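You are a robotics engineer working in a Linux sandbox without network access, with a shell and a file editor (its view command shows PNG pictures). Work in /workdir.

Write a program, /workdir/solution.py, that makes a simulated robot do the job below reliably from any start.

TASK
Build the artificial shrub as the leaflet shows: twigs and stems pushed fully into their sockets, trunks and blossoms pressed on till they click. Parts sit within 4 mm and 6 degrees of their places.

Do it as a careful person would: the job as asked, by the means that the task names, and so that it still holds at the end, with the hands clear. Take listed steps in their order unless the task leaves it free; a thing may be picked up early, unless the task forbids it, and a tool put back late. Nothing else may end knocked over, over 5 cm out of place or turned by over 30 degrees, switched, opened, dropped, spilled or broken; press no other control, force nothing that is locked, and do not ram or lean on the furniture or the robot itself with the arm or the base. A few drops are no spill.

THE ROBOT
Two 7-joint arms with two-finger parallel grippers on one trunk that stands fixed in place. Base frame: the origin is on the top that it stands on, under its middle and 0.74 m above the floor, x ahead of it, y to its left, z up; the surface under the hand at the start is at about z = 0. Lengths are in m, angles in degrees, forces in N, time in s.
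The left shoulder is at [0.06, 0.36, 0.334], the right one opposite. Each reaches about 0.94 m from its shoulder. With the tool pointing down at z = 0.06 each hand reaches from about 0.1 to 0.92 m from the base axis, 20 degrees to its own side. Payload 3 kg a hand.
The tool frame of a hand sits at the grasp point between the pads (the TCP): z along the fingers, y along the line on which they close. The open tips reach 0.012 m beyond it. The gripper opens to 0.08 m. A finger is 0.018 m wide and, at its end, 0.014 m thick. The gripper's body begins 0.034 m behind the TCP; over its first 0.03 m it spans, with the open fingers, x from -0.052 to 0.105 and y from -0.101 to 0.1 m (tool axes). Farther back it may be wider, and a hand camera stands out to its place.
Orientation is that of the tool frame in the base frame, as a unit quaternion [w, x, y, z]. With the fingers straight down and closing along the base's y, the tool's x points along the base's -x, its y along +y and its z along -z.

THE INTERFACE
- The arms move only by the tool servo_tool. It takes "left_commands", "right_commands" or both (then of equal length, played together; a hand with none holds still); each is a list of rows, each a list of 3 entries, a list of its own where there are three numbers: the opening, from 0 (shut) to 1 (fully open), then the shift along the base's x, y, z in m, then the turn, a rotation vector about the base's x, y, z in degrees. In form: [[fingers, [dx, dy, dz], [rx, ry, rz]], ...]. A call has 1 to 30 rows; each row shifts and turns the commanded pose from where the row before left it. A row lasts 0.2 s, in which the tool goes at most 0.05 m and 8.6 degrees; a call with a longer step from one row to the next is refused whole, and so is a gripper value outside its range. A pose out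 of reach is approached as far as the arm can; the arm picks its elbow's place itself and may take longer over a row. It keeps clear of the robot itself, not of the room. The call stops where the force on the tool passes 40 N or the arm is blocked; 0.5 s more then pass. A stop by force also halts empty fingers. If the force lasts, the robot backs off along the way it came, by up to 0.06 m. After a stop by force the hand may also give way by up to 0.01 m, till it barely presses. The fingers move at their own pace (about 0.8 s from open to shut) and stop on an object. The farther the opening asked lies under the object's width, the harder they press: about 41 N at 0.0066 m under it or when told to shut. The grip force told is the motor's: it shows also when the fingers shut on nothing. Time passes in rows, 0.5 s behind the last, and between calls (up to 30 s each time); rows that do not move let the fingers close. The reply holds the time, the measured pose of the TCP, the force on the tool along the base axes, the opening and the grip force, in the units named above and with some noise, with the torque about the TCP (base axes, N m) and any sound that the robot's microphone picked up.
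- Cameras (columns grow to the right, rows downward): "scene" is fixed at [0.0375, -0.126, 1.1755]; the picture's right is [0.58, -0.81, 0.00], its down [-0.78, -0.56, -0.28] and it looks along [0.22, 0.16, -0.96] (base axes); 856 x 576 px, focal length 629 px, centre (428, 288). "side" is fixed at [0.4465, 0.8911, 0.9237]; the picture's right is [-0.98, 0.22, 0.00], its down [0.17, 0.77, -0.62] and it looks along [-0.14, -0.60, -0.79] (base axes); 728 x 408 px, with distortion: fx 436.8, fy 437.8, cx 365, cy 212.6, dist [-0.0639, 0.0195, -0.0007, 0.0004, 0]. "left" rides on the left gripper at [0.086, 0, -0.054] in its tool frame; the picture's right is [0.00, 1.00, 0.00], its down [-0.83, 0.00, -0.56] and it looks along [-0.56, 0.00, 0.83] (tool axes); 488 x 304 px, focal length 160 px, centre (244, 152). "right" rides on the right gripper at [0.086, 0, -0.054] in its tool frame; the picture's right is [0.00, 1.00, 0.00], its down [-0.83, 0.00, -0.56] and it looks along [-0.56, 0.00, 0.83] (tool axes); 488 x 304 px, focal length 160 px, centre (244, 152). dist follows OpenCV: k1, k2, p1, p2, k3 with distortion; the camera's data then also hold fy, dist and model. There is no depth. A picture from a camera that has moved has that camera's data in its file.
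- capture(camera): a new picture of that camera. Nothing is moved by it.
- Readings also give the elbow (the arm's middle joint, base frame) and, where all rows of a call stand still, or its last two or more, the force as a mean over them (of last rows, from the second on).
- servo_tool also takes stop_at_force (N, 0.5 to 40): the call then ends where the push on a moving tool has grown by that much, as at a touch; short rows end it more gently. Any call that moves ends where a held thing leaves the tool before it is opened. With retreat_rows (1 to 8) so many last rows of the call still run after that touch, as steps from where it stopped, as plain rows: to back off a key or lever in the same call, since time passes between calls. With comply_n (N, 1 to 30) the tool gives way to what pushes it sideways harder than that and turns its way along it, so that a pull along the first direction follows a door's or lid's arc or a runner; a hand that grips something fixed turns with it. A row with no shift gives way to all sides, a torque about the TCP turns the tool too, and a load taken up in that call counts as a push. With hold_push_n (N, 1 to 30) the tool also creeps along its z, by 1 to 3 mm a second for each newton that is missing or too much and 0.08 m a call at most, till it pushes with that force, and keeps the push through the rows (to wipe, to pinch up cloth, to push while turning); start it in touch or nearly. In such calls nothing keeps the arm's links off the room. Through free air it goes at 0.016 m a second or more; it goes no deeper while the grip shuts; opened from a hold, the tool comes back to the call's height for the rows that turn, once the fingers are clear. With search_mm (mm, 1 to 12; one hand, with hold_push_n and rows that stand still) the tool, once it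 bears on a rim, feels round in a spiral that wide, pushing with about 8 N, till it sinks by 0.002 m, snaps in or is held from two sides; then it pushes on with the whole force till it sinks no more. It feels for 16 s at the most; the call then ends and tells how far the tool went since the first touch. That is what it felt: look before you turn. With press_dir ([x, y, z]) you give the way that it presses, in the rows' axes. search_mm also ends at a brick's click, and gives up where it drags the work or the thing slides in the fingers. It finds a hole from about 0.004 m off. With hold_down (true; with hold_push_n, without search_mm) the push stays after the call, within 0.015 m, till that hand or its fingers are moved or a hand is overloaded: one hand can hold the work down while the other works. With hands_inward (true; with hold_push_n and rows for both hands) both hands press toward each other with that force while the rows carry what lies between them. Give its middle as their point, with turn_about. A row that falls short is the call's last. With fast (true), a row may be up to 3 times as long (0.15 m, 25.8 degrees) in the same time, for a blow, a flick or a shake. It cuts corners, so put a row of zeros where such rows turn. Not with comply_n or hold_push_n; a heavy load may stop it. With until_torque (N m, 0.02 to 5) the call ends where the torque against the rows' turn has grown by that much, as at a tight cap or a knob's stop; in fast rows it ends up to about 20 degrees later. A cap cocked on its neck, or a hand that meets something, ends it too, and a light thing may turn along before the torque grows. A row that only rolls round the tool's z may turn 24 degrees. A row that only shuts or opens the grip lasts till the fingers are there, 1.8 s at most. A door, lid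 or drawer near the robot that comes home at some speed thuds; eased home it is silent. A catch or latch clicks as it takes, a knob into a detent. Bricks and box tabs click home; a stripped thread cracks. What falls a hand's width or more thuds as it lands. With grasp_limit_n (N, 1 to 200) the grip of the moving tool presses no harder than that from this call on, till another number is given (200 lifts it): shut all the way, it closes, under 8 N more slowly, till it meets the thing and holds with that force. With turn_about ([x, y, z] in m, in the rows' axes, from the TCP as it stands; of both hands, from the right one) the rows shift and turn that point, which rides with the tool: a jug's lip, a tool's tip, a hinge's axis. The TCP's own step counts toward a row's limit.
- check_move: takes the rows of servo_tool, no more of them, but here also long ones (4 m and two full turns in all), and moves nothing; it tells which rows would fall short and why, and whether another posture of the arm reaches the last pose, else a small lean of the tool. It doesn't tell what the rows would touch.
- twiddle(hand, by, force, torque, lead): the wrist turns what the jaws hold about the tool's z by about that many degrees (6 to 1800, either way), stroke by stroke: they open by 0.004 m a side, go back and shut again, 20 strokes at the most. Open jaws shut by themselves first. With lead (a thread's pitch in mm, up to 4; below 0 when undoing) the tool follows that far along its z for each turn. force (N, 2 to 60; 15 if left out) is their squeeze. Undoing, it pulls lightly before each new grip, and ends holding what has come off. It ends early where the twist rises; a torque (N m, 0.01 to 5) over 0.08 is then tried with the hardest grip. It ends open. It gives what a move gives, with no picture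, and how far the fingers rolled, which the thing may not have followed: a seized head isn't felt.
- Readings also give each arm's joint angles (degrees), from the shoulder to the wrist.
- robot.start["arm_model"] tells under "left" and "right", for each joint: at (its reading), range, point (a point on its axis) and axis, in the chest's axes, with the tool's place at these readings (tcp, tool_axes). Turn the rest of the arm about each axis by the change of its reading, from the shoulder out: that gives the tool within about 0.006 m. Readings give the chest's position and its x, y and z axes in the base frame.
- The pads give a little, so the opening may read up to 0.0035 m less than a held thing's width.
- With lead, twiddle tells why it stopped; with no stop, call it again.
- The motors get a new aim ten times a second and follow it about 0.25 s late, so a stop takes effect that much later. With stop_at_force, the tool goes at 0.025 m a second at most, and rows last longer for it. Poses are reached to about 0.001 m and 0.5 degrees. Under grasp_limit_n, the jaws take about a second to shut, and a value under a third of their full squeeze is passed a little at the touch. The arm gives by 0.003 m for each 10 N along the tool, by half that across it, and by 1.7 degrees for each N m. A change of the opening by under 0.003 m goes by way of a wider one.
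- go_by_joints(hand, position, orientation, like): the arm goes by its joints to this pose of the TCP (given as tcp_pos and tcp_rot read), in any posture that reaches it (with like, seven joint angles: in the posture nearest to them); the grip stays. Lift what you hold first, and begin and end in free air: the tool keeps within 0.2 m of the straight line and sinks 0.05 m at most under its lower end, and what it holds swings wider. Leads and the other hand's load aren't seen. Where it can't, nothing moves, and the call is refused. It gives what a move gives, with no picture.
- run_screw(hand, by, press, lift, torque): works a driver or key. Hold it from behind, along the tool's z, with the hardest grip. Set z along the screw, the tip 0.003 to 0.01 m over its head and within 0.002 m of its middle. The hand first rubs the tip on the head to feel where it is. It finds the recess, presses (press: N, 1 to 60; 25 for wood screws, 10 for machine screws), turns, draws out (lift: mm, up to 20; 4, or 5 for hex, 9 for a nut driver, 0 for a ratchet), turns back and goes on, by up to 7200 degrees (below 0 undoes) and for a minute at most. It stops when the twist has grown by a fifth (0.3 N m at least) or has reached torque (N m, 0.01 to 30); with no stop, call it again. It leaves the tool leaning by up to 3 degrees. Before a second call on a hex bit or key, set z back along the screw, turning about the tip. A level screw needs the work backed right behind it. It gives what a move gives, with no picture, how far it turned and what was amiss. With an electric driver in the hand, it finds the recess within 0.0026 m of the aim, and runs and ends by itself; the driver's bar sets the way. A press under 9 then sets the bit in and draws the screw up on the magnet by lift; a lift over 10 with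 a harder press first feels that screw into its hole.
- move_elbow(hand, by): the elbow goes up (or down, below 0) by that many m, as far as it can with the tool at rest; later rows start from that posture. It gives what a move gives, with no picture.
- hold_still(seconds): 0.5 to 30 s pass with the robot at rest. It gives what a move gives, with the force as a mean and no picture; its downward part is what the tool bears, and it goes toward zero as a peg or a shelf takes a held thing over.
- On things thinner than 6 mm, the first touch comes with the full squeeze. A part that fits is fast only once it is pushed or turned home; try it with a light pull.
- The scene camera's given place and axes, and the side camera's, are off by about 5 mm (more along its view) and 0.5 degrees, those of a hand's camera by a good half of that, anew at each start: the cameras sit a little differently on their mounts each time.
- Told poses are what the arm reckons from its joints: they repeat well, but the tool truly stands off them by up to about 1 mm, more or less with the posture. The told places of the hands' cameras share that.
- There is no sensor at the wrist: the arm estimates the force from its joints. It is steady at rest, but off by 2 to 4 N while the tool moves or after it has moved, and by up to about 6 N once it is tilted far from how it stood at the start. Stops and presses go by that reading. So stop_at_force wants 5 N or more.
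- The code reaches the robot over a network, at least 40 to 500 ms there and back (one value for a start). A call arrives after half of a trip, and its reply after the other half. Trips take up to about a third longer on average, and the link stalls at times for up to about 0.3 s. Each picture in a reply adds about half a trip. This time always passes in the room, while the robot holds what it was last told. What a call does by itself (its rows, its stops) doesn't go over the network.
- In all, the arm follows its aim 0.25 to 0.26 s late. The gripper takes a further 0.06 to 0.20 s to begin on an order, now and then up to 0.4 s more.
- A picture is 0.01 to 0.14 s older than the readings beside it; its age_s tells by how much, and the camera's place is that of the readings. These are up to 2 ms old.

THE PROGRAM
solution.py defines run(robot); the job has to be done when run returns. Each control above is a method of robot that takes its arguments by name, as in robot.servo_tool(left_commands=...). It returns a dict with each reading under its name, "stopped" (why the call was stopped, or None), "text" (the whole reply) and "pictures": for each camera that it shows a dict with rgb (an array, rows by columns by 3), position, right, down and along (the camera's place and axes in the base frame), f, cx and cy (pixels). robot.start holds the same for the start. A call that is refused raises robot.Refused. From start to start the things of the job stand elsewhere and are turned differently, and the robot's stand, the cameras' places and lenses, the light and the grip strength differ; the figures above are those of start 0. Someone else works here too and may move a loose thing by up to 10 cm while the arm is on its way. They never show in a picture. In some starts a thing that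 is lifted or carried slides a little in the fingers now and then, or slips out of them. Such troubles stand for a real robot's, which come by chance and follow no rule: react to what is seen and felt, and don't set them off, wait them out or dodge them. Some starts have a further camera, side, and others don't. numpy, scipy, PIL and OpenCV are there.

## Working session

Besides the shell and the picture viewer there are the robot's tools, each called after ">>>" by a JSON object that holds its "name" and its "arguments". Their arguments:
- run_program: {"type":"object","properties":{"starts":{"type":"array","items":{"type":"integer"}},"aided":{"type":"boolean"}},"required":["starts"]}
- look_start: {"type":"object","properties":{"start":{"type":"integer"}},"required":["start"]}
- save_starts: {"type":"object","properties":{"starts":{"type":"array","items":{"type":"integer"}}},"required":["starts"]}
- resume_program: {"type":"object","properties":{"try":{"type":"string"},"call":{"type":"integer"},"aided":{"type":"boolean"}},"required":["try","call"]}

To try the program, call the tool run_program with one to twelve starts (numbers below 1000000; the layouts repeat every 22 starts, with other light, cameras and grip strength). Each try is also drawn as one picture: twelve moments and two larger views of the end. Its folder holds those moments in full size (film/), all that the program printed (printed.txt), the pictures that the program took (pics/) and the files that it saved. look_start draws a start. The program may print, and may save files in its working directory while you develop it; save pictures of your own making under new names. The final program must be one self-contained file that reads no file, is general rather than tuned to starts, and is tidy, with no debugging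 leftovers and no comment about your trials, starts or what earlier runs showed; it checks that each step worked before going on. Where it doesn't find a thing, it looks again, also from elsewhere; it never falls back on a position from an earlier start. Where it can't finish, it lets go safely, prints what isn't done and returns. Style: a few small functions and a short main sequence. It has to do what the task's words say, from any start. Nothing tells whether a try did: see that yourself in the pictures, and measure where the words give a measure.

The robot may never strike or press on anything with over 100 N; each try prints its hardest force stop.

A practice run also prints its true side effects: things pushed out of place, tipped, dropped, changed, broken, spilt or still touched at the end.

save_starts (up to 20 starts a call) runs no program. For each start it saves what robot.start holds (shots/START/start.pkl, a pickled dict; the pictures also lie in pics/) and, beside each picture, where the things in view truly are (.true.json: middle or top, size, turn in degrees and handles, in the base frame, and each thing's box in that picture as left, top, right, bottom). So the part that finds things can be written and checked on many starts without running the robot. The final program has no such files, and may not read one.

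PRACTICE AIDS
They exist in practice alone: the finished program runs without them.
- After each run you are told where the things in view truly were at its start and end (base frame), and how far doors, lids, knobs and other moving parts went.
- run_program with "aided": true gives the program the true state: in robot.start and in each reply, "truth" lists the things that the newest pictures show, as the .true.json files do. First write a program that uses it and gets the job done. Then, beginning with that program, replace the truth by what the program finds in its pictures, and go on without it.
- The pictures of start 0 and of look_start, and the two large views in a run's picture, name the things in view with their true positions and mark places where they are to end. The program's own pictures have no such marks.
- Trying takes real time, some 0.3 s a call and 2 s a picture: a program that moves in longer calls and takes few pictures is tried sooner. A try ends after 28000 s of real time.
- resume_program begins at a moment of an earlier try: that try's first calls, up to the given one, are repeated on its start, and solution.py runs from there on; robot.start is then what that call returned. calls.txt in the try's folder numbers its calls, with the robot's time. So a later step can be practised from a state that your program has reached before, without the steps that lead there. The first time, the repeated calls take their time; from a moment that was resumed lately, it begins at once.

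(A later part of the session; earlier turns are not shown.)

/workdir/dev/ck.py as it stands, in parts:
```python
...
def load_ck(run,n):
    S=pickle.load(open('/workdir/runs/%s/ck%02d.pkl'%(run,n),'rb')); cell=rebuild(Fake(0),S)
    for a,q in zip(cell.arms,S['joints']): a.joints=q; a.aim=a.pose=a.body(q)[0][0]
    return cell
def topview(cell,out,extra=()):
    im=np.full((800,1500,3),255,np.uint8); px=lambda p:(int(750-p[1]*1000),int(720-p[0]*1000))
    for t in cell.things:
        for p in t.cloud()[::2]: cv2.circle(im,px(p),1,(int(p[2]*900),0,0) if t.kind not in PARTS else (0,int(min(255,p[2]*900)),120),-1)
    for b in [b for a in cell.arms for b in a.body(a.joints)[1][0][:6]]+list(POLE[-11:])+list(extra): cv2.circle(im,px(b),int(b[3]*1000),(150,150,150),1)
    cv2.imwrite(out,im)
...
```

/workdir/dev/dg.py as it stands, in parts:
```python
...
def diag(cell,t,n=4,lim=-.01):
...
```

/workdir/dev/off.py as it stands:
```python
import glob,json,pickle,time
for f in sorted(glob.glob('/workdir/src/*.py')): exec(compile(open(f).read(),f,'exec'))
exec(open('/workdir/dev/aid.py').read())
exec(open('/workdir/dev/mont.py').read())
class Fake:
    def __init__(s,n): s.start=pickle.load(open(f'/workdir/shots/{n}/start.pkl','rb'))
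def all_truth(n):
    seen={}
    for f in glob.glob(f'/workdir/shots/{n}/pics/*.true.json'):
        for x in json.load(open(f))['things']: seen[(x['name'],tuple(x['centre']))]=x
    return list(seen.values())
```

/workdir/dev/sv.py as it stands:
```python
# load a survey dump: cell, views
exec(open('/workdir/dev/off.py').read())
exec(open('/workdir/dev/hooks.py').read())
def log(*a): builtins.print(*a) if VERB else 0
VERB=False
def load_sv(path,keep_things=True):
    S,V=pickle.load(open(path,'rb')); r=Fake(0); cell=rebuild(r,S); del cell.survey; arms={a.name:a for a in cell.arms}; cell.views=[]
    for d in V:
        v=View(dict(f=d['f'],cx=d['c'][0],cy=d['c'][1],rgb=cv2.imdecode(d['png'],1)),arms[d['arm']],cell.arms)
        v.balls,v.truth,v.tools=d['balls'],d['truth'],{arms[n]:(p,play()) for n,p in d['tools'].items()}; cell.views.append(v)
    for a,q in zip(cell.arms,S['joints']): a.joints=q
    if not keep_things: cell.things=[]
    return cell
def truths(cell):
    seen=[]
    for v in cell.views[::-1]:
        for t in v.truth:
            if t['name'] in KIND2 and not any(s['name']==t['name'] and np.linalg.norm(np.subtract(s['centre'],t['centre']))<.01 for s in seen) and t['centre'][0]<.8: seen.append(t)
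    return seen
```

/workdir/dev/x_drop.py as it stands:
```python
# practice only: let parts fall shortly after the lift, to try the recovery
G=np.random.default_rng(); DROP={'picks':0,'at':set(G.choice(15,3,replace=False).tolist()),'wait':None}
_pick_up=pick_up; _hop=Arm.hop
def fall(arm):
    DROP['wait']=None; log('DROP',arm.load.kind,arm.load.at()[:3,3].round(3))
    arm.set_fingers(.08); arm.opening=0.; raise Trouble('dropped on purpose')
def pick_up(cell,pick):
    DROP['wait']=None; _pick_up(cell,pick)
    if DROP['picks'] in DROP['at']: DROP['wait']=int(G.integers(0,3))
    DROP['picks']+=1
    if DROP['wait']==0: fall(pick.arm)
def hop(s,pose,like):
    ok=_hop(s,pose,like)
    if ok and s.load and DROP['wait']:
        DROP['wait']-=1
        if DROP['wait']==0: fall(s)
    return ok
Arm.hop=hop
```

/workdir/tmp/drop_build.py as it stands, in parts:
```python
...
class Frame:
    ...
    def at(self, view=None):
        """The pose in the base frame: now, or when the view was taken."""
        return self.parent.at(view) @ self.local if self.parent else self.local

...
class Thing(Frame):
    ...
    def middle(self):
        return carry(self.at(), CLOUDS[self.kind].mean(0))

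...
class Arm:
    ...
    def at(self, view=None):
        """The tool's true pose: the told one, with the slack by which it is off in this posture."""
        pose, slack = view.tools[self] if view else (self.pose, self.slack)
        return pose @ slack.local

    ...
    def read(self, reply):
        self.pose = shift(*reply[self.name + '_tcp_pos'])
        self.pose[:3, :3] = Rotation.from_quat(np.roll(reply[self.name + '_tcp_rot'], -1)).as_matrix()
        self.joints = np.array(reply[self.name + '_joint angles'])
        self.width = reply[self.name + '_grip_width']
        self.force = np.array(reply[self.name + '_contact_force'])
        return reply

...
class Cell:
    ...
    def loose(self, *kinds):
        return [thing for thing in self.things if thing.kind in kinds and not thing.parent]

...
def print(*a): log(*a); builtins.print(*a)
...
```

>>> {"name": "run_program", "arguments": {"starts": [0,1,2,3,4,5,8,10,12,14,16,18], "aided": true}}

```text
start 0: the program ran to its end; ended at 1144 s after 901 calls; force stops 0; side effects: none; picture: runs/078_start0/film.png
truly, at the start (base frame, m): green moss ring middle [0.166, -0.014, 0.008], turned -78.0 degrees; leafy twig middle [0.276, 0.627, 0.076], turned 117.0 degrees; leafy twig middle [0.508, 0.479, 0.076], turned -49.0 degrees; leafy twig middle [0.174, 0.223, 0.076], turned -148.0 degrees; leafy twig middle [0.522, 0.302, 0.076], turned -122.0 degrees; flower stem middle [0.459, 0.13, 0.045], turned -5.0 degrees; flower stem middle [0.43, -0.064, 0.045], turned -137.0 degrees; flower stem middle [0.182, -0.15, 0.045], turned -169.0 degrees; long lower trunk middle [0.18, 0.461, 0.053], turned -130.0 degrees; short upper trunk middle [0.155, 0.08, 0.04], turned 21.0 degrees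; pink camellia blossom middle [0.275, -0.002, 0.015], turned -133.0 degrees; pink camellia blossom middle [0.299, -0.199, 0.015], turned 135.0 degrees; pink camellia blossom middle [0.046, -0.23, 0.015], turned 132.0 degrees; leaflet middle [0.615, -0.193, 0.133], turned -88.0 degrees; stem block middle [0.382, -0.095, 0.013], turned -93.0 degrees; twig block middle [0.37, 0.42, 0.013], turned -90.0 degrees
truly, at the end (base frame, m): green moss ring middle [0.32, 0.15, 0.074], turned -109.0 degrees; leafy twig middle [0.397, 0.149, 0.179], turned 133.0 degrees; leafy twig middle [0.321, 0.236, 0.136], turned -66.0 degrees; leafy twig middle [0.243, 0.151, 0.179], turned -97.0 degrees; leafy twig middle [0.319, 0.064, 0.136], turned 174.0 degrees; flower stem middle [0.32, 0.15, 0.253], turned 0.0 degrees; flower stem middle [0.32, 0.101, 0.214], turned -174.0 degrees; flower stem middle [0.32, 0.199, 0.214], turned -108.0 degrees; long lower trunk middle [0.32, 0.15, 0.111], turned 89.0 degrees; short upper trunk middle [0.32, 0.15, 0.188], turned 90.0 degrees; pink camellia blossom middle [0.32, 0.15, 0.303], turned -115.0 degrees; pink camellia blossom middle [0.321, 0.238, 0.246], turned -128.0 degrees; pink camellia blossom middle [0.319, 0.062, 0.246], turned -165.0 degrees
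Setback: dropped on purpose.
Setback: dropped on purpose.
Setback: dropped on purpose.
Setback: the blossom has slid in the fingers.
The shrub is built.

start 1: the program ran to its end; ended at 1520 s after 882 calls; force stops 0; side effects: none; picture: runs/078_start1/film.png
truly, at the start (base frame, m): green moss ring middle [0.411, -0.361, 0.008], turned -75.0 degrees; leafy twig middle [0.51, 0.523, 0.076], turned 26.0 degrees; leafy twig middle [0.214, 0.491, 0.076], turned -180.0 degrees; leafy twig middle [0.41, 0.397, 0.076], turned -13.0 degrees; leafy twig middle [0.369, 0.233, 0.086], turned -44.0 degrees; flower stem middle [0.251, -0.184, 0.045], turned 26.0 degrees; flower stem middle [0.247, -0.024, 0.045], turned -174.0 degrees; flower stem middle [0.403, -0.184, 0.045], turned -176.0 degrees; long lower trunk middle [0.155, 0.214, 0.053], turned -130.0 degrees; short upper trunk middle [0.149, 0.075, 0.04], turned 23.0 degrees; pink camellia blossom middle [0.155, -0.216, 0.015], turned -131.0 degrees; pink camellia blossom middle [0.456, 0.061, 0.015], turned 101.0 degrees; pink camellia blossom middle [0.31, -0.294, 0.015], turned 2.0 degrees; leaflet middle [0.613, -0.264, 0.133], turned -89.0 degrees; stem block middle [0.36, -0.112, 0.013], turned -82.0 degrees; twig block middle [0.368, 0.371, 0.013], turned -89.0 degrees
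truly, at the end (base frame, m): green moss ring middle [0.32, 0.1, 0.074], turned -6.0 degrees; leafy twig middle [0.32, 0.186, 0.136], turned 147.0 degrees; leafy twig middle [0.32, 0.014, 0.137], turned -154.0 degrees; leafy twig middle [0.243, 0.099, 0.179], turned 112.0 degrees; leafy twig middle [0.304, 0.347, 0.023], turned -170.0 degrees; flower stem middle [0.251, -0.184, 0.045], turned 26.0 degrees; flower stem middle [0.247, -0.024, 0.045], turned -174.0 degrees; flower stem middle [0.403, -0.184, 0.045], turned -176.0 degrees; long lower trunk middle [0.32, 0.1, 0.111], turned -90.0 degrees; short upper trunk middle [0.149, 0.075, 0.04], turned 23.0 degrees; pink camellia blossom middle [0.155, -0.216, 0.015], turned -131.0 degrees; pink camellia blossom middle [0.456, 0.061, 0.015], turned 101.0 degrees; pink camellia blossom middle [0.31, -0.294, 0.015], turned 2.0 degrees
Setback: dropped on purpose.
Setback: no twig can be got at.
Setback: no twig can be got at.
Setback: no twig can be got at.
Setback: no twig can be got at.
Setback: no twig can be got at.
Setback: no twig can be got at.
Setback: no twig can be got at.
Setback: no twig can be got at.
Setback: no twig can be got at.
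Setback: no twig can be got at.
Setback: no twig can be got at.
Setback: no twig can be got at.
Setback: no twig can be got at.
Setback: no twig can be got at.
Setback: no twig can be got at.
Not put on: twig, upper, stem, stem, stem, blossom, blossom, blossom.

start 2: the program ran to its end; ended at 1225 s after 863 calls; force stops 0; side effects: none; picture: runs/078_start2/film.png
truly, at the start (base frame, m): green moss ring middle [0.399, -0.625, 0.008], turned 55.0 degrees; leafy twig middle [0.49, 0.353, 0.076], turned 171.0 degrees; leafy twig middle [0.505, 0.184, 0.076], turned -153.0 degrees; leafy twig middle [0.36, 0.063, 0.086], turned -45.0 degrees; leafy twig middle [0.469, -0.101, 0.076], turned 96.0 degrees; flower stem middle [0.442, -0.505, 0.045], turned -177.0 degrees; flower stem middle [0.146, -0.214, 0.045], turned 34.0 degrees; flower stem middle [0.203, -0.399, 0.045], turned -44.0 degrees; long lower trunk middle [0.12, 0.163, 0.053], turned -130.0 degrees; short upper trunk middle [0.152, -0.119, 0.04], turned -33.0 degrees; pink camellia blossom middle [0.157, -0.027, 0.015], turned -27.0 degrees; pink camellia blossom middle [0.449, -0.408, 0.015], turned 6.0 degrees; pink camellia blossom middle [0.222, -0.579, 0.015], turned 19.0 degrees; stem block middle [0.36, -0.39, 0.013], turned -90.0 degrees; weighted white planter middle [0.32, -0.15, 0.04], turned -90.0 degrees; leaflet middle [0.599, -0.435, 0.133], turned -89.0 degrees
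truly, at the end (base frame, m): green moss ring middle [0.32, -0.15, 0.074], turned 128.0 degrees; leafy twig middle [0.243, -0.15, 0.179], turned 64.0 degrees; leafy twig middle [0.319, -0.064, 0.136], turned 176.0 degrees; leafy twig middle [0.397, -0.15, 0.179], turned 69.0 degrees; leafy twig middle [0.321, -0.236, 0.136], turned 33.0 degrees; flower stem middle [0.32, -0.15, 0.253], turned -120.0 degrees; flower stem middle [0.32, -0.199, 0.214], turned 32.0 degrees; flower stem middle [0.32, -0.101, 0.214], turned 23.0 degrees; long lower trunk middle [0.32, -0.15, 0.111], turned -90.0 degrees; short upper trunk middle [0.32, -0.15, 0.188], turned -89.0 degrees; pink camellia blossom middle [0.319, -0.062, 0.246], turned -114.0 degrees; pink camellia blossom middle [0.32, -0.238, 0.246], turned -7.0 degrees; pink camellia blossom middle [0.32, -0.15, 0.303], turned 139.0 degrees
Setback: dropped on purpose.
Setback: dropped on purpose.
Setback: dropped on purpose.
The shrub is built.

start 3: the program ran to its end; ended at 1412 s after 908 calls; force stops 0; side effects: none; picture: runs/078_start3/film.png
truly, at the start (base frame, m): green moss ring middle [0.275, -0.426, 0.008], turned 79.0 degrees; leafy twig middle [0.377, 0.462, 0.076], turned -50.0 degrees; leafy twig middle [0.352, 0.246, 0.086], turned -51.0 degrees; leafy twig middle [0.462, 0.122, 0.076], turned -90.0 degrees; leafy twig middle [0.144, 0.024, 0.076], turned 60.0 degrees; flower stem middle [0.267, -0.255, 0.045], turned 129.0 degrees; flower stem middle [0.073, -0.206, 0.045], turned -151.0 degrees; flower stem middle [0.368, -0.452, 0.045], turned 173.0 degrees; long lower trunk middle [0.073, 0.218, 0.053], turned -115.0 degrees; short upper trunk middle [0.44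, -0.012, 0.04], turned 26.0 degrees; pink camellia blossom middle [0.464, -0.127, 0.015], turned -38.0 degrees; pink camellia blossom middle [0.175, -0.142, 0.015], turned 171.0 degrees; pink camellia blossom middle [0.197, -0.532, 0.015], turned 74.0 degrees; leaflet middle [0.599, -0.411, 0.133], turned -98.0 degrees; stem block middle [0.386, -0.32, 0.013], turned -104.0 degrees; weighted white planter middle [0.32, -0.05, 0.04], turned -90.0 degrees
truly, at the end (base frame, m): green moss ring middle [0.32, -0.051, 0.074], turned 154.0 degrees; leafy twig middle [0.242, -0.05, 0.179], turned -111.0 degrees; leafy twig middle [0.319, 0.036, 0.136], turned -4.0 degrees; leafy twig middle [0.32, -0.136, 0.136], turned -115.0 degrees; leafy twig middle [0.397, -0.051, 0.179], turned 49.0 degrees; flower stem middle [0.32, -0.099, 0.214], turned 137.0 degrees; flower stem middle [0.32, -0.05, 0.253], turned -104.0 degrees; flower stem middle [0.32, -0.001, 0.214], turned 173.0 degrees; long lower trunk middle [0.32, -0.05, 0.111], turned -90.0 degrees; short upper trunk middle [0.32, -0.05, 0.188], turned 90.0 degrees; pink camellia blossom middle [0.32, -0.138, 0.246], turned -7.0 degrees; pink camellia blossom middle [0.32, -0.05, 0.303], turned -20.0 degrees; pink camellia blossom middle [0.32, 0.038, 0.246], turned 0.0 degrees
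Setback: dropped on purpose.
Setback: dropped on purpose.
Setback: dropped on purpose.
The shrub is built.

start 4: the program ran to its end; ended at 1658 s after 1062 calls; force stops 0; side effects: none; picture: runs/078_start4/film.png
truly, at the start (base frame, m): green moss ring middle [0.271, -0.426, 0.008], turned -88.0 degrees; leafy twig middle [0.432, 0.435, 0.076], turned 174.0 degrees; leafy twig middle [0.169, 0.009, 0.076], turned 123.0 degrees; leafy twig middle [0.392, 0.241, 0.076], turned 163.0 degrees; leafy twig middle [0.485, -0.039, 0.076], turned -132.0 degrees; flower stem middle [0.242, -0.298, 0.045], turned 21.0 degrees; flower stem middle [0.451, -0.206, 0.045], turned -173.0 degrees; flower stem middle [0.376, -0.53, 0.045], turned 64.0 degrees; long lower trunk middle [0.098, 0.194, 0.053], turned -162.0 degrees; short upper trunk middle [0.269, 0.342, 0.04], turned -130.0 degrees; pink camellia blossom middle [0.162, -0.165, 0.015], turned -21.0 degrees; pink camellia blossom middle [0.188, -0.451, 0.015], turned 169.0 degrees; pink camellia blossom middle [0.454, -0.378, 0.015], turned -106.0 degrees; leaflet middle [0.618, -0.39, 0.133], turned -89.0 degrees; leaflet middle [0.896, 0.3, 0.133], turned 90.0 degrees; stem block middle [0.36, -0.29, 0.013], turned -90.0 degrees
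truly, at the end (base frame, m): green moss ring middle [0.321, -0.05, 0.074], turned -66.0 degrees; leafy twig middle [0.243, -0.049, 0.179], turned 67.0 degrees; leafy twig middle [0.321, 0.036, 0.136], turned 147.0 degrees; leafy twig middle [0.319, -0.136, 0.136], turned -33.0 degrees; leafy twig middle [0.398, -0.118, 0.023], turned 163.0 degrees; flower stem middle [0.51, 0.1, 0.045], turned 0.0 degrees; flower stem middle [0.451, -0.206, 0.045], turned -173.0 degrees; flower stem middle [0.376, -0.53, 0.045], turned 64.0 degrees; long lower trunk middle [0.32, -0.05, 0.111], turned -90.0 degrees; short upper trunk middle [0.269, 0.342, 0.04], turned -130.0 degrees; pink camellia blossom middle [0.569, 0.399, 0.015], turned 80.0 degrees; pink camellia blossom middle [0.54, 0.25, 0.015], turned 167.0 degrees; pink camellia blossom middle [0.454, -0.378, 0.015], turned -106.0 degrees
Setback: the ring is not where it was.
Setback: the right arm fell short.
Setback: dropped on purpose.
Setback: no twig can be got at.
Setback: no twig can be got at.
Setback: no twig can be got at.
Setback: no twig can be got at.
Setback: no twig can be got at.
Setback: no twig can be got at.
Setback: no twig can be got at.
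Setback: no twig can be got at.
Setback: no twig can be got at.
Setback: no twig can be got at.
Setback: no twig can be got at.
Setback: no twig can be got at.
Setback: no twig can be got at.
Not put on: twig, upper, stem, stem, stem, blossom, blossom, blossom.

start 5: the program ran to its end; ended at 1311 s after 822 calls; force stops 0; side effects: none; picture: runs/078_start5/film.png
truly, at the start (base frame, m): green moss ring middle [0.277, -0.307, 0.008], turned -89.0 degrees; leafy twig middle [0.415, 0.569, 0.076], turned 68.0 degrees; leafy twig middle [0.369, 0.363, 0.086], turned -46.0 degrees; leafy twig middle [0.475, 0.238, 0.076], turned -164.0 degrees; leafy twig middle [0.257, 0.505, 0.076], turned -69.0 degrees; flower stem middle [0.491, 0.012, 0.045], turned 15.0 degrees; flower stem middle [0.131, -0.13, 0.045], turned 177.0 degrees; flower stem middle [0.394, -0.31, 0.045], turned -150.0 degrees; long lower trunk middle [0.176, 0.23, 0.053], turned -152.0 degrees; short upper trunk middle [0.142, 0.046, 0.04], turned -143.0 degrees; pink camellia blossom middle [0.166, -0.252, 0.015], turned -59.0 degrees; pink camellia blossom middle [0.246, -0.067, 0.015], turned 114.0 degrees; pink camellia blossom middle [0.449, -0.13, 0.015], turned 89.0 degrees; leaflet middle [0.622, -0.275, 0.133], turned -89.0 degrees; stem block middle [0.364, -0.181, 0.013], turned -90.0 degrees
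truly, at the end (base frame, m): green moss ring middle [0.319, 0.05, 0.074], turned -89.0 degrees; leafy twig middle [0.319, -0.036, 0.136], turned -165.0 degrees; leafy twig middle [0.243, 0.05, 0.179], turned 130.0 degrees; leafy twig middle [0.322, 0.136, 0.136], turned -17.0 degrees; leafy twig middle [0.397, 0.049, 0.179], turned 68.0 degrees; flower stem middle [0.32, 0.05, 0.253], turned 44.0 degrees; flower stem middle [0.319, 0.001, 0.214], turned -178.0 degrees; flower stem middle [0.321, 0.099, 0.214], turned 147.0 degrees; long lower trunk middle [0.32, 0.05, 0.111], turned -91.0 degrees; short upper trunk middle [0.32, 0.05, 0.188], turned 89.0 degrees; pink camellia blossom middle [0.322, 0.138, 0.246], turned -131.0 degrees; pink camellia blossom middle [0.319, -0.038, 0.246], turned -42.0 degrees; pink camellia blossom middle [0.32, 0.05, 0.303], turned -28.0 degrees
Setback: dropped on purpose.
Setback: dropped on purpose.
Setback: dropped on purpose.
The shrub is built.

start 8: the program ran to its end; ended at 1061 s after 829 calls; force stops 0; side effects: none; picture: runs/078_start8/film.png
truly, at the start (base frame, m): green moss ring middle [0.215, -0.073, 0.008], turned 131.0 degrees; leafy twig middle [0.219, 0.634, 0.076], turned -56.0 degrees; leafy twig middle [0.555, 0.515, 0.076], turned -59.0 degrees; leafy twig middle [0.458, 0.092, 0.076], turned 172.0 degrees; leafy twig middle [0.386, 0.338, 0.076], turned 11.0 degrees; flower stem middle [0.298, 0.021, 0.045], turned 81.0 degrees; flower stem middle [0.361, -0.334, 0.045], turned -148.0 degrees; flower stem middle [0.416, -0.044, 0.045], turned -4.0 degrees; long lower trunk middle [0.129, 0.491, 0.053], turned 152.0 degrees; short upper trunk middle [0.152, 0.074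, 0.04], turned -121.0 degrees; pink camellia blossom middle [0.173, 0.179, 0.015], turned -56.0 degrees; pink camellia blossom middle [0.136, -0.251, 0.015], turned -134.0 degrees; pink camellia blossom middle [0.179, -0.173, 0.015], turned -85.0 degrees; leaflet middle [0.604, -0.195, 0.133], turned -89.0 degrees; weighted white planter middle [0.32, 0.15, 0.04], turned -90.0 degrees; stem block middle [0.328, -0.082, 0.013], turned -96.0 degrees
truly, at the end (base frame, m): green moss ring middle [0.32, 0.15, 0.074], turned -112.0 degrees; leafy twig middle [0.32, 0.064, 0.136], turned 5.0 degrees; leafy twig middle [0.319, 0.236, 0.136], turned -114.0 degrees; leafy twig middle [0.243, 0.15, 0.179], turned 84.0 degrees; leafy twig middle [0.397, 0.15, 0.179], turned 69.0 degrees; flower stem middle [0.32, 0.199, 0.214], turned 108.0 degrees; flower stem middle [0.32, 0.15, 0.253], turned -135.0 degrees; flower stem middle [0.319, 0.101, 0.214], turned 96.0 degrees; long lower trunk middle [0.32, 0.15, 0.111], turned 90.0 degrees; short upper trunk middle [0.32, 0.15, 0.188], turned -91.0 degrees; pink camellia blossom middle [0.321, 0.238, 0.246], turned -82.0 degrees; pink camellia blossom middle [0.32, 0.15, 0.303], turned -119.0 degrees; pink camellia blossom middle [0.319, 0.062, 0.246], turned -44.0 degrees
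Setback: dropped on purpose.
Setback: dropped on purpose.
Setback: the twig is not where it was.
Setback: dropped on purpose.
The shrub is built.

start 10: the program ran to its end; ended at 1332 s after 823 calls; force stops 0; side effects: none; picture: runs/078_start10/film.png
truly, at the start (base frame, m): green moss ring middle [0.208, -0.268, 0.008], turned 175.0 degrees; leafy twig middle [0.34, 0.342, 0.076], turned -133.0 degrees; leafy twig middle [0.517, 0.391, 0.076], turned 105.0 degrees; leafy twig middle [0.473, 0.24, 0.086], turned -41.0 degrees; leafy twig middle [0.479, 0.148, 0.086], turned -41.0 degrees; flower stem middle [0.238, -0.361, 0.045], turned -178.0 degrees; flower stem middle [0.497, -0.008, 0.045], turned -104.0 degrees; flower stem middle [0.129, -0.129, 0.045], turned -110.0 degrees; long lower trunk middle [0.179, 0.127, 0.053], turned -79.0 degrees; short upper trunk middle [0.137, 0.235, 0.04], turned 14.0 degrees; pink camellia blossom middle [0.255, -0.099, 0.015], turned 110.0 degrees; pink camellia blossom middle [0.177, -0.023, 0.015], turned -69.0 degrees; pink camellia blossom middle [0.406, -0.379, 0.015], turned -149.0 degrees; leaflet middle [0.614, -0.304, 0.133], turned -91.0 degrees; twig block middle [0.47, 0.286, 0.013], turned -86.0 degrees; stem block middle [0.36, -0.19, 0.013], turned -90.0 degrees
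truly, at the end (base frame, m): green moss ring middle [0.32, 0.05, 0.074], turned 114.0 degrees; leafy twig middle [0.397, 0.05, 0.179], turned 84.0 degrees; leafy twig middle [0.32, 0.136, 0.136], turned 16.0 degrees; leafy twig middle [0.243, 0.049, 0.179], turned 89.0 degrees; leafy twig middle [0.321, -0.036, 0.136], turned -164.0 degrees; flower stem middle [0.32, 0.05, 0.253], turned -150.0 degrees; flower stem middle [0.32, 0.099, 0.214], turned -72.0 degrees; flower stem middle [0.32, 0.001, 0.214], turned -108.0 degrees; long lower trunk middle [0.32, 0.05, 0.111], turned -90.0 degrees; short upper trunk middle [0.32, 0.05, 0.188], turned 91.0 degrees; pink camellia blossom middle [0.32, 0.05, 0.303], turned 134.0 degrees; pink camellia blossom middle [0.321, -0.038, 0.246], turned 160.0 degrees; pink camellia blossom middle [0.32, 0.138, 0.246], turned 141.0 degrees
Setback: dropped on purpose.
Setback: dropped on purpose.
Setback: dropped on purpose.
The shrub is built.

start 12: the program ran to its end; ended at 1794 s after 1139 calls; force stops 0; side effects: none; picture: runs/078_start12/film.png
truly, at the start (base frame, m): green moss ring middle [0.325, -0.46, 0.008], turned 90.0 degrees; leafy twig middle [0.221, 0.408, 0.076], turned -25.0 degrees; leafy twig middle [0.435, 0.28, 0.076], turned 47.0 degrees; leafy twig middle [0.407, 0.113, 0.076], turned 97.0 degrees; leafy twig middle [0.49, -0.005, 0.076], turned -162.0 degrees; flower stem middle [0.123, -0.093, 0.045], turned -99.0 degrees; flower stem middle [0.227, -0.364, 0.045], turned -179.0 degrees; flower stem middle [0.398, -0.282, 0.045], turned 153.0 degrees; long lower trunk middle [0.094, 0.212, 0.053], turned -60.0 degrees; short upper trunk middle [0.186, 0.149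, 0.04], turned 89.0 degrees; pink camellia blossom middle [0.249, -0.199, 0.015], turned 132.0 degrees; pink camellia blossom middle [0.068, -0.174, 0.015], turned 8.0 degrees; pink camellia blossom middle [0.167, -0.18, 0.015], turned 83.0 degrees; leaflet middle [0.592, -0.379, 0.133], turned -93.0 degrees; stem block middle [0.353, -0.279, 0.013], turned -85.0 degrees; weighted white planter middle [0.32, -0.05, 0.04], turned -90.0 degrees
truly, at the end (base frame, m): green moss ring middle [0.319, -0.05, 0.074], turned 164.0 degrees; leafy twig middle [0.397, -0.05, 0.179], turned 19.0 degrees; leafy twig middle [0.243, -0.05, 0.179], turned 49.0 degrees; leafy twig middle [0.32, 0.036, 0.137], turned -178.0 degrees; leafy twig middle [0.321, -0.136, 0.136], turned 66.0 degrees; flower stem middle [0.32, -0.099, 0.214], turned -97.0 degrees; flower stem middle [0.138, -0.252, 0.017], turned 66.0 degrees; flower stem middle [0.32, -0.001, 0.214], turned 157.0 degrees; long lower trunk middle [0.32, -0.05, 0.111], turned 90.0 degrees; short upper trunk middle [0.32, -0.05, 0.188], turned 90.0 degrees; pink camellia blossom middle [0.57, 0.13, 0.015], turned -178.0 degrees; pink camellia blossom middle [0.068, -0.174, 0.015], turned 8.0 degrees; pink camellia blossom middle [0.167, -0.18, 0.015], turned 83.0 degrees
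Setback: dropped on purpose.
Setback: dropped on purpose.
Setback: dropped on purpose.
Setback: no stem can be got at.
Setback: no stem can be got at.
Setback: no stem can be got at.
Setback: no stem can be got at.
Setback: no stem can be got at.
Setback: no stem can be got at.
Setback: no stem can be got at.
Setback: no stem can be got at.
Setback: no stem can be got at.
Setback: no stem can be got at.
Setback: no stem can be got at.
Setback: no stem can be got at.
Setback: no stem can be got at.
Not put on: stem, blossom, blossom, blossom.

start 14: the program ran to its end; ended at 1257 s after 869 calls; force stops 0; side effects: none; picture: runs/078_start14/film.png
truly, at the start (base frame, m): green moss ring middle [0.54, -0.059, 0.008], turned -152.0 degrees; leafy twig middle [0.533, 0.356, 0.076], turned 71.0 degrees; leafy twig middle [0.168, 0.474, 0.076], turned -64.0 degrees; leafy twig middle [0.388, 0.273, 0.076], turned -16.0 degrees; leafy twig middle [0.497, 0.073, 0.076], turned 35.0 degrees; flower stem middle [0.431, -0.069, 0.045], turned -89.0 degrees; flower stem middle [0.201, -0.286, 0.045], turned -170.0 degrees; flower stem middle [0.362, -0.278, 0.045], turned 119.0 degrees; long lower trunk middle [0.2, 0.308, 0.053], turned 94.0 degrees; short upper trunk middle [0.147, 0.201, 0.04], turned 110.0 degrees; pink camellia blossom middle [0.3, -0.437, 0.015], turned 51.0 degrees; pink camellia blossom middle [0.181, 0.098, 0.015], turned 9.0 degrees; pink camellia blossom middle [0.151, -0.065, 0.015], turned -105.0 degrees; leaflet middle [0.6, -0.329, 0.133], turned -90.0 degrees; twig block middle [0.347, 0.307, 0.013], turned -91.0 degrees; stem block middle [0.344, -0.151, 0.013], turned -86.0 degrees
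truly, at the end (base frame, m): green moss ring middle [0.32, 0.05, 0.074], turned -109.0 degrees; leafy twig middle [0.397, 0.05, 0.179], turned 90.0 degrees; leafy twig middle [0.243, 0.049, 0.179], turned -49.0 degrees; leafy twig middle [0.32, -0.036, 0.136], turned 5.0 degrees; leafy twig middle [0.32, 0.136, 0.136], turned 115.0 degrees; flower stem middle [0.319, 0.099, 0.214], turned -42.0 degrees; flower stem middle [0.32, 0.05, 0.253], turned -149.0 degrees; flower stem middle [0.321, 0.001, 0.214], turned 138.0 degrees; long lower trunk middle [0.32, 0.05, 0.111], turned 90.0 degrees; short upper trunk middle [0.32, 0.05, 0.188], turned 91.0 degrees; pink camellia blossom middle [0.322, -0.038, 0.246], turned 113.0 degrees; pink camellia blossom middle [0.32, 0.05, 0.303], turned -39.0 degrees; pink camellia blossom middle [0.318, 0.138, 0.246], turned -34.0 degrees
Setback: dropped on purpose.
Setback: dropped on purpose.
Setback: dropped on purpose.
Setback: the blossom is not where it was.
The shrub is built.

start 16: the program ran to its end; ended at 1208 s after 900 calls; force stops 0; side effects: none; picture: runs/078_start16/film.png
truly, at the start (base frame, m): green moss ring middle [0.198, -0.107, 0.008], turned 94.0 degrees; leafy twig middle [0.421, 0.425, 0.076], turned -49.0 degrees; leafy twig middle [0.367, 0.294, 0.086], turned -47.0 degrees; leafy twig middle [0.363, 0.202, 0.086], turned -47.0 degrees; leafy twig middle [0.36, 0.11, 0.086], turned -47.0 degrees; flower stem middle [0.197, -0.505, 0.045], turned -4.0 degrees; flower stem middle [0.367, -0.272, 0.055], turned -40.0 degrees; flower stem middle [0.304, -0.518, 0.045], turned -135.0 degrees; long lower trunk middle [0.152, 0.117, 0.053], turned 114.0 degrees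; short upper trunk middle [0.463, 0.178, 0.04], turned -78.0 degrees; pink camellia blossom middle [0.27, -0.195, 0.015], turned -82.0 degrees; pink camellia blossom middle [0.177, -0.42, 0.015], turned -49.0 degrees; pink camellia blossom middle [0.076, -0.214, 0.015], turned -110.0 degrees; leaflet middle [0.563, -0.433, 0.133], turned -95.0 degrees; stem block middle [0.367, -0.272, 0.013], turned -85.0 degrees; twig block middle [0.365, 0.248, 0.013], turned -92.0 degrees
truly, at the end (base frame, m): green moss ring middle [0.32, -0.05, 0.074], turned 127.0 degrees; leafy twig middle [0.242, -0.049, 0.179], turned -132.0 degrees; leafy twig middle [0.397, -0.052, 0.179], turned 110.0 degrees; leafy twig middle [0.319, -0.136, 0.136], turned 65.0 degrees; leafy twig middle [0.32, 0.036, 0.136], turned 5.0 degrees; flower stem middle [0.32, -0.05, 0.253], turned 88.0 degrees; flower stem middle [0.32, -0.099, 0.214], turned -36.0 degrees; flower stem middle [0.32, -0.001, 0.214], turned 173.0 degrees; long lower trunk middle [0.32, -0.05, 0.111], turned -91.0 degrees; short upper trunk middle [0.32, -0.05, 0.188], turned -90.0 degrees; pink camellia blossom middle [0.32, -0.138, 0.246], turned -61.0 degrees; pink camellia blossom middle [0.32, -0.05, 0.303], turned 81.0 degrees; pink camellia blossom middle [0.319, 0.038, 0.246], turned -162.0 degrees
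Setback: dropped on purpose.
Setback: dropped on purpose.
Setback: dropped on purpose.
Setback: the twig is not where it was.
The shrub is built.

start 18: the program ran to its end; ended at 1082 s after 805 calls; force stops 0; side effects: none; picture: runs/078_start18/film.png
truly, at the start (base frame, m): green moss ring middle [0.213, -0.274, 0.008], turned 94.0 degrees; leafy twig middle [0.258, 0.522, 0.076], turned 138.0 degrees; leafy twig middle [0.43, 0.38, 0.086], turned -47.0 degrees; leafy twig middle [0.428, 0.288, 0.086], turned -47.0 degrees; leafy twig middle [0.457, 0.051, 0.076], turned 94.0 degrees; flower stem middle [0.156, 0.039, 0.045], turned -37.0 degrees; flower stem middle [0.237, -0.12, 0.045], turned 44.0 degrees; flower stem middle [0.378, -0.374, 0.045], turned -59.0 degrees; long lower trunk middle [0.115, 0.2, 0.053], turned 46.0 degrees; short upper trunk middle [0.258, 0.223, 0.04], turned 56.0 degrees; pink camellia blossom middle [0.439, -0.125, 0.015], turned 108.0 degrees; pink camellia blossom middle [0.088, -0.222, 0.015], turned -83.0 degrees; pink camellia blossom middle [0.241, -0.36, 0.015], turned 162.0 degrees; leaflet middle [0.619, -0.263, 0.133], turned -92.0 degrees; stem block middle [0.36, -0.19, 0.013], turned -90.0 degrees; twig block middle [0.429, 0.334, 0.013], turned -92.0 degrees
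truly, at the end (base frame, m): green moss ring middle [0.321, 0.049, 0.074], turned 52.0 degrees; leafy twig middle [0.397, 0.049, 0.179], turned -84.0 degrees; leafy twig middle [0.32, -0.036, 0.136], turned 175.0 degrees; leafy twig middle [0.243, 0.05, 0.179], turned 131.0 degrees; leafy twig middle [0.321, 0.136, 0.136], turned 115.0 degrees; flower stem middle [0.32, 0.05, 0.253], turned 15.0 degrees; flower stem middle [0.321, 0.099, 0.214], turned 136.0 degrees; flower stem middle [0.32, 0.001, 0.214], turned -44.0 degrees; long lower trunk middle [0.32, 0.05, 0.111], turned 90.0 degrees; short upper trunk middle [0.32, 0.05, 0.188], turned 89.0 degrees; pink camellia blossom middle [0.322, 0.138, 0.246], turned 1.0 degrees; pink camellia blossom middle [0.319, -0.038, 0.246], turned -40.0 degrees; pink camellia blossom middle [0.32, 0.05, 0.303], turned -156.0 degrees
Setback: dropped on purpose.
Setback: dropped on purpose.
Setback: dropped on purpose.
The shrub is built.
```

```bash
cd /workdir; for s in 1 4 12; do echo "== $s"; grep -n "DROP\|PICK\|ASIDE\|CHECKPOINT\|Setback" runs/078_start$s/log.txt | grep -B8 -A3 -m1 "got at" | cut -c1-150; done; ls runs/078_start1/film; cat dev/ck.py dev/dg.py dev/pic.py
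```

```text
== 1
127: 281 #165 Setback: dropped on purpose.
151: 345 #206 CHECKPOINT 4 call 206
152: 345 #206 PICK twig [0.51  0.523 0.   ] left tilt -15 h 133 cost 0.2 [-0.   0.9  0.5]
191: 420 #246 CHECKPOINT 5 call 246
192: 420 #246 PICK twig [0.41  0.397 0.   ] right tilt 15 h 133 cost 0.1 [-0.8 -0.   0.6]
228: 487 #289 CHECKPOINT 6 call 289
229: 487 #289 PICK twig [0.214 0.491 0.   ] left tilt 30 h 145 cost 2.1 [ 0.  -0.9  0.5]
265: 543 #329 CHECKPOINT 7 call 329
266: 543 #329 Setback: no twig can be got at.
290: 601 #368 CHECKPOINT 8 call 368
291: 601 #368 Setback: no twig can be got at.
315: 665 #408 CHECKPOINT 9 call 408
== 4
241: 723 #420 Setback: dropped on purpose.
263: 777 #462 CHECKPOINT 7 call 462
264: 777 #462 PICK twig [0.392 0.242 0.   ] right tilt 15 h 133 cost 0.3 [-0.  -0.9  0.5]
300: 833 #498 CHECKPOINT 8 call 498
301: 833 #498 PICK twig [0.168 0.009 0.   ] right tilt 0 h 133 cost 0.2 [-0.   0.9  0.5]
337: 888 #537 CHECKPOINT 9 call 537
338: 888 #537 PICK twig [0.432 0.436 0.   ] left tilt -15 h 133 cost -0.1 [-0.8 -0.   0.6]
374: 940 #578 CHECKPOINT 10 call 578
375: 940 #578 Setback: no twig can be got at.
399: 995 #617 CHECKPOINT 11 call 617
400: 995 #617 Setback: no twig can be got at.
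424:1048 #654 CHECKPOINT 12 call 654
== 12
409: 745 #532 PICK stem [ 0.398 -0.282  0.   ] right tilt 0 h 81 cost -0.0 [-0.   0.7  0.7]
444: 788 #567 CHECKPOINT 13 call 567
445: 788 #567 PICK stem [ 0.123 -0.092  0.   ] left tilt 0 h 81 cost 0.2 [-0.  -0.7  0.7]
482: 841 #610 CHECKPOINT 14 call 610
483: 841 #610 PICK stem [ 0.227 -0.365  0.   ] left tilt 30 h 81 cost 1.0 [-0.  0.  1.]
494: 874 #629 DROP stem [ 0.553 -0.293  0.801]
496: 876 #630 Setback: dropped on purpose.
529: 932 #672 CHECKPOINT 15 call 672
530: 932 #672 Setback: no stem can be got at.
558:1011 #712 CHECKPOINT 16 call 712
559:1011 #712 Setback: no stem can be got at.
587:1080 #751 CHECKPOINT 17 call 751
00_0s.png
01_35s.png
02_114s.png
03_165s.png
04_231s.png
05_332s.png
06_540s.png
07_745s.png
08_916s.png
09_1081s.png
10_1331s.png
11_1520s.png
exec(open('/workdir/dev/sv.py').read())
def load_ck(run,n):
    S=pickle.load(open('/workdir/runs/%s/ck%02d.pkl'%(run,n),'rb')); cell=rebuild(Fake(0),S)
    for a,q in zip(cell.arms,S['joints']): a.joints=q; a.aim=a.pose=a.body(q)[0][0]
    return cell
def topview(cell,out,extra=()):
    im=np.full((800,1500,3),255,np.uint8); px=lambda p:(int(750-p[1]*1000),int(720-p[0]*1000))
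    for t in cell.things:
        for p in t.cloud()[::2]: cv2.circle(im,px(p),1,(int(p[2]*900),0,0) if t.kind not in PARTS else (0,int(min(255,p[2]*900)),120),-1)
    for b in [b for a in cell.arms for b in a.body(a.joints)[1][0][:6]]+list(POLE[-11:])+list(extra): cv2.circle(im,px(b),int(b[3]*1000),(150,150,150),1)
    cv2.imwrite(out,im)
def desc(pk):
    if not pk: return None
    g=pk.grasp.pose; T=pk.thing.at()@g
    return '%s %s h%.0f tilt%.0f z%s cost %.1f q%s'%(pk.thing.kind,pk.arm.name,g[2,3]*1000,angle(g[:3,2],-Z),T[:3,2].round(2),pk.cost,pk.posture.round())
exec(open('/workdir/dev/ck.py').read())
def terms(arm,q,balls,ob):
    tool,column,upper,fore=arm.body(q); hand=placed(tool,balls)
    return np.array([gap_between(np.hstack([upper,fore,hand]),ob.balls)-.004,gap_between(hand,np.hstack([column,upper]))-BERTH,gap_between(fore[:,2:],column)-BERTH,gap_between(hand[:,balls[:,2]>-.12],fore[:,:6])+.02,ob.gap(hand)-.003,ob.gap(np.hstack([upper[:,3:],fore]))-.015]).T*1000
def diag(cell,t,n=4,lim=-.01):
    out=[]
    for arm in cell.arms:
        ob=cell.obstacles(arm,[t])
        for tier in ANYHOW:
            for fam in grasp_families(t.kind,*tier):
                for g in fam:
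                    T=t.at()@g.pose; b=hand_balls(g.width+EXTRA_OPENING)
                    if ob.gap(placed(T,b))<lim: continue
                    q=arm.postures(T)
                    if len(q):
                        G=terms(arm,q,b,ob); i=G.min(1).argmax(); out.append((G[i].min(),arm.name,tier,round(g.pose[2,3]*1000),T[:3,2].round(2),T[:3,0].round(2),G[i].round(),q[i].round()))
    for a in ('left','right'):
        for o in sorted([o for o in out if o[1]==a],key=lambda o:-o[0])[:n]: print('%.1f'%o[0],*o[1:])
# python3 dev/pic.py RUN cols scale calls... -> tmp/a.png : the program's pictures by call number
import sys,glob,cv2,numpy as np
exec(open('/workdir/dev/mont.py').read())
run=sys.argv[1]; caps=[l.split()[0] for l in open(f'/workdir/runs/{run}/calls.txt') if 'capture' in l]
F=sorted((f for f in glob.glob(f'/workdir/runs/{run}/pics/*.png') if '/000_' not in f),key=lambda f:int(f.split('/')[-1].split('_')[0]))
caps=caps[-len(F):]; ims=[]
for c in sys.argv[4:]:
    f=F[caps.index(c)]; im=(255*(cv2.imread(f)/255.)**.6).astype(np.uint8); s=float(sys.argv[3])
    im=cv2.resize(im,None,fx=s,fy=s,interpolation=cv2.INTER_CUBIC); cv2.putText(im,c+' '+f[-9:-4],(2,14),0,.5,(0,255,255),1); ims.append(im)
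mont(ims,int(sys.argv[2]),'/workdir/tmp/a.png')
```

```bash
cd /workdir && export OMP_NUM_THREADS=1 OPENBLAS_NUM_THREADS=1; cat dev/sv.py | head -30; cat > tmp/t.py <<'E'
exec(open('/workdir/dev/dg.py').read())
ims=[]
for run,n,kind in (('078_start1',8,'twig'),('078_start4',11,'twig'),('078_start12',16,'stem')):
    cell=load_ck(run,n); t=cell.loose(kind)[0]; print(run,t.at()[:3,3].round(3),t.at()[:3,2].round(2)); diag(cell,t,3,-.02)
    topview(cell,'tmp/b.png'); im=cv2.imread('tmp/b.png'); m=t.middle(); x,y=int(750-m[1]*1000),int(720-m[0]*1000)
    ims.append(cv2.copyMakeBorder(im,250,250,250,250,0)[y:y+500,x:x+500])
cv2.imwrite('tmp/a.png',np.hstack(ims))
E
python3 tmp/t.py 2>&1 | cut -c1-220; grep -h "DROP" runs/078*/log.txt | cut -c1-70
```

```text
# load a survey dump: cell, views
exec(open('/workdir/dev/off.py').read())
exec(open('/workdir/dev/hooks.py').read())
def log(*a): builtins.print(*a) if VERB else 0
VERB=False
def load_sv(path,keep_things=True):
    S,V=pickle.load(open(path,'rb')); r=Fake(0); cell=rebuild(r,S); del cell.survey; arms={a.name:a for a in cell.arms}; cell.views=[]
    for d in V:
        v=View(dict(f=d['f'],cx=d['c'][0],cy=d['c'][1],rgb=cv2.imdecode(d['png'],1)),arms[d['arm']],cell.arms)
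        v.balls,v.truth,v.tools=d['balls'],d['truth'],{arms[n]:(p,play()) for n,p in d['tools'].items()}; cell.views.append(v)
    for a,q in zip(cell.arms,S['joints']): a.joints=q
    if not keep_things: cell.things=[]
    return cell
def truths(cell):
    seen=[]
    for v in cell.views[::-1]:
        for t in v.truth:
            if t['name'] in KIND2 and not any(s['name']==t['name'] and np.linalg.norm(np.subtract(s['centre'],t['centre']))<.01 for s in seen) and t['centre'][0]<.8: seen.append(t)
    return seen
078_start1 [0.301 0.274 0.003] [0.04 0.97 0.26]
-1.1 left ('askew', (0, 15, 30, 45, 60)) 145 [ 0.05 -0.26 -0.96] [ 0.08  0.96 -0.26] [275.  50.  71. 144.  -1. 186.] [ -18.    7.   11.  169.   79.   15. -179.]
-1.1 left ('askew', (0, 15, 30, 45, 60)) 145 [ 0.05 -0.26 -0.96] [-0.08 -0.96  0.26] [275.  50.  71. 144.  -1. 186.] [-18.   7.  11. 169.  79.  15.   1.]
-1.2 left ('askew', (0, 15, 30, 45, 60)) 145 [ 0.03 -0.5  -0.86] [-0.09 -0.86  0.5 ] [272.  57.  86. 147.  -1. 175.] [ -8.   8. -12. 166.  66.  34.   1.]
-8.9 right ('foot', (45, 60, 75)) 40 [ 0.07 -0.01 -1.  ] [-0.07 -1.    0.  ] [ -2. 310. 361. 125.  -9.  -2.] [-84. -60. 149.  83.  32.  46. -31.]
-9.2 right ('foot', (45, 60, 75)) 40 [ 0.07 -0.01 -1.  ] [ 0.07  1.   -0.  ] [ 10. 310. 359. 130.  -9.  -9.] [  86.   56.  -18.   84.   16.   42. -203.]
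-13.4 right ('foot', (45, 60, 75)) 33 [ 0.07 -0.01 -1.  ] [-0.07 -1.    0.  ] [ 10. 308. 359. 127. -13.  -8.] [ 90.  57. -24.  85.  23.  42. -27.]
078_start4 [ 0.392 -0.19   0.004] [0.08 0.96 0.26]
-11.4 left ('foot', (45, 60, 75)) 40 [-0.55  0.   -0.84] [ 0.06 -1.   -0.04] [107. 305. 355. 100. -11. 150.] [ 81.  61. -42.  86.  61.  83. 113.]
-20.1 left ('foot', (45, 60, 75)) 40 [-0.55  0.   -0.84] [-0.06  1.    0.04] [208. 333. 353. 110. -20. 147.] [ 47.  50.   3.  89.  24.  65. -51.]
-20.3 left ('foot', (90, 105, 120)) 34 [ 0.43  0.65 -0.62] [-0.16  0.74  0.66] [-10. 327. 343. 120. -20. -20.] [-78. -70. 135.  82.   2.  72. -23.]
-11.4 right ('foot', (45, 60, 75)) 40 [-0.55  0.   -0.84] [ 0.06 -1.   -0.04] [241. 222. 241. 127. -11. 151.] [-125.  -31.  154.  132.   34.   57.  -95.]
-19.5 right ('foot', (90, 105, 120)) 34 [ 0.43  0.65 -0.62] [-0.16  0.74  0.66] [241.  80. 126. 121. -20.   1.] [-18.  28.  34. 153. 146.  39. -47.]
-20.1 right ('foot', (45, 60, 75)) 40 [-0.55  0.   -0.84] [-0.06  1.    0.04] [ 79. 222. 234. 128. -20. 140.] [ 93.  63. -65. 128.  67.  86.  65.]
078_start12 [ 0.106 -0.226  0.002] [ 0.72 -0.61  0.32]
-22.0 left ('top', (75, 90)) 81 [-0.49 -0.52 -0.7 ] [-0.62  0.77 -0.14] [-20. 249. 281. 125. -22. -15.] [ 34.  56.  46. 113.  45.  10. -39.]
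-22.2 left ('top', (45,)) 85 [-0.73 -0.06 -0.68] [-0.29  0.93  0.23] [-22. 326. 366. 110. -15. -16.] [ 85.  54. -20.  88.  65.  75. -35.]
-23.0 left ('foot', (90, 105, 120)) 33 [ 0.05 -0.72 -0.69] [-0.73  0.44 -0.52] [-23. 242. 277. 140. -22.  30.] [-66. -44. 153. 115. 160.  23. -99.]
-16.7 right ('top', (0, 15)) 86 [-0.72  0.61 -0.32] [-0.52 -0.17  0.84] [237. -17.  78. 126. -16.  72.] [-32.  31.  20. 162.  25.  57. -23.]
-19.9 right ('top', (0, 15)) 81 [-0.72  0.61 -0.32] [-0.52 -0.17  0.84] [232. -20.  96.  98. -17.  41.] [ 48.  41. -39. 158.  59.  86. -51.]
-22.0 right ('top', (75, 90)) 81 [-0.49 -0.52 -0.7 ] [-0.62  0.77 -0.14] [ 62. -20.  51. 140. -22. -19.] [118.  31. -55. 167.  40.  53.  69.]
 171 #112 DROP lower [0.637 0.286 0.472]
 493 #382 DROP twig [0.288 0.634 0.066]
 694 #550 DROP stem [ 0.429 -0.064  0.068]
 279 #164 DROP twig [0.321 0.163 0.127]
 441 #273 DROP twig [0.376 0.049 0.165]
 700 #433 DROP stem [ 0.511 -0.012  0.066]
 798 #492 DROP stem [ 0.512 -0.011  0.067]
 177 #114 DROP lower [0.155 0.198 0.112]
 632 #455 DROP upper [0.186 0.148 0.067]
 874 #629 DROP stem [ 0.553 -0.293  0.801]
 268 #168 DROP twig [0.464 0.254 0.269]
 556 #369 DROP twig [0.517 0.276 0.07 ]
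 749 #513 DROP stem [ 0.431 -0.069  0.067]
 165 #111 DROP lower [ 0.325 -0.044  0.145]
 384 #262 DROP twig [ 0.57  -0.109  0.03 ]
 612 #441 DROP twig [ 0.375 -0.05   0.166]
 446 #316 DROP twig [0.34  0.404 0.106]
 524 #368 DROP twig [0.344 0.537 0.055]
 602 #423 DROP twig [0.384 0.513 0.063]
 256 #174 DROP stem [ 0.146 -0.2    0.065]
 590 #405 DROP twig [0.533 0.033 0.4  ]
 692 #466 DROP twig [0.511 0.158 0.175]
 300 #186 DROP stem [ 0.268 -0.255  0.067]
 667 #430 DROP upper [0.584 0.141 0.065]
 820 #530 DROP stem [0.57  0.22  0.067]
 721 #419 DROP twig [ 0.367 -0.094  0.172]
 363 #217 DROP twig [0.415 0.569 0.068]
 873 #550 DROP blossom [ 0.461 -0.121  0.066]
 972 #603 DROP blossom [0.429 0.094 0.291]
 131 #81 DROP ring [ 0.263 -0.036  0.12 ]
 395 #282 DROP twig [ 0.21  -0.061  0.03 ]
 746 #581 DROP stem [0.369 0.052 0.194]
```

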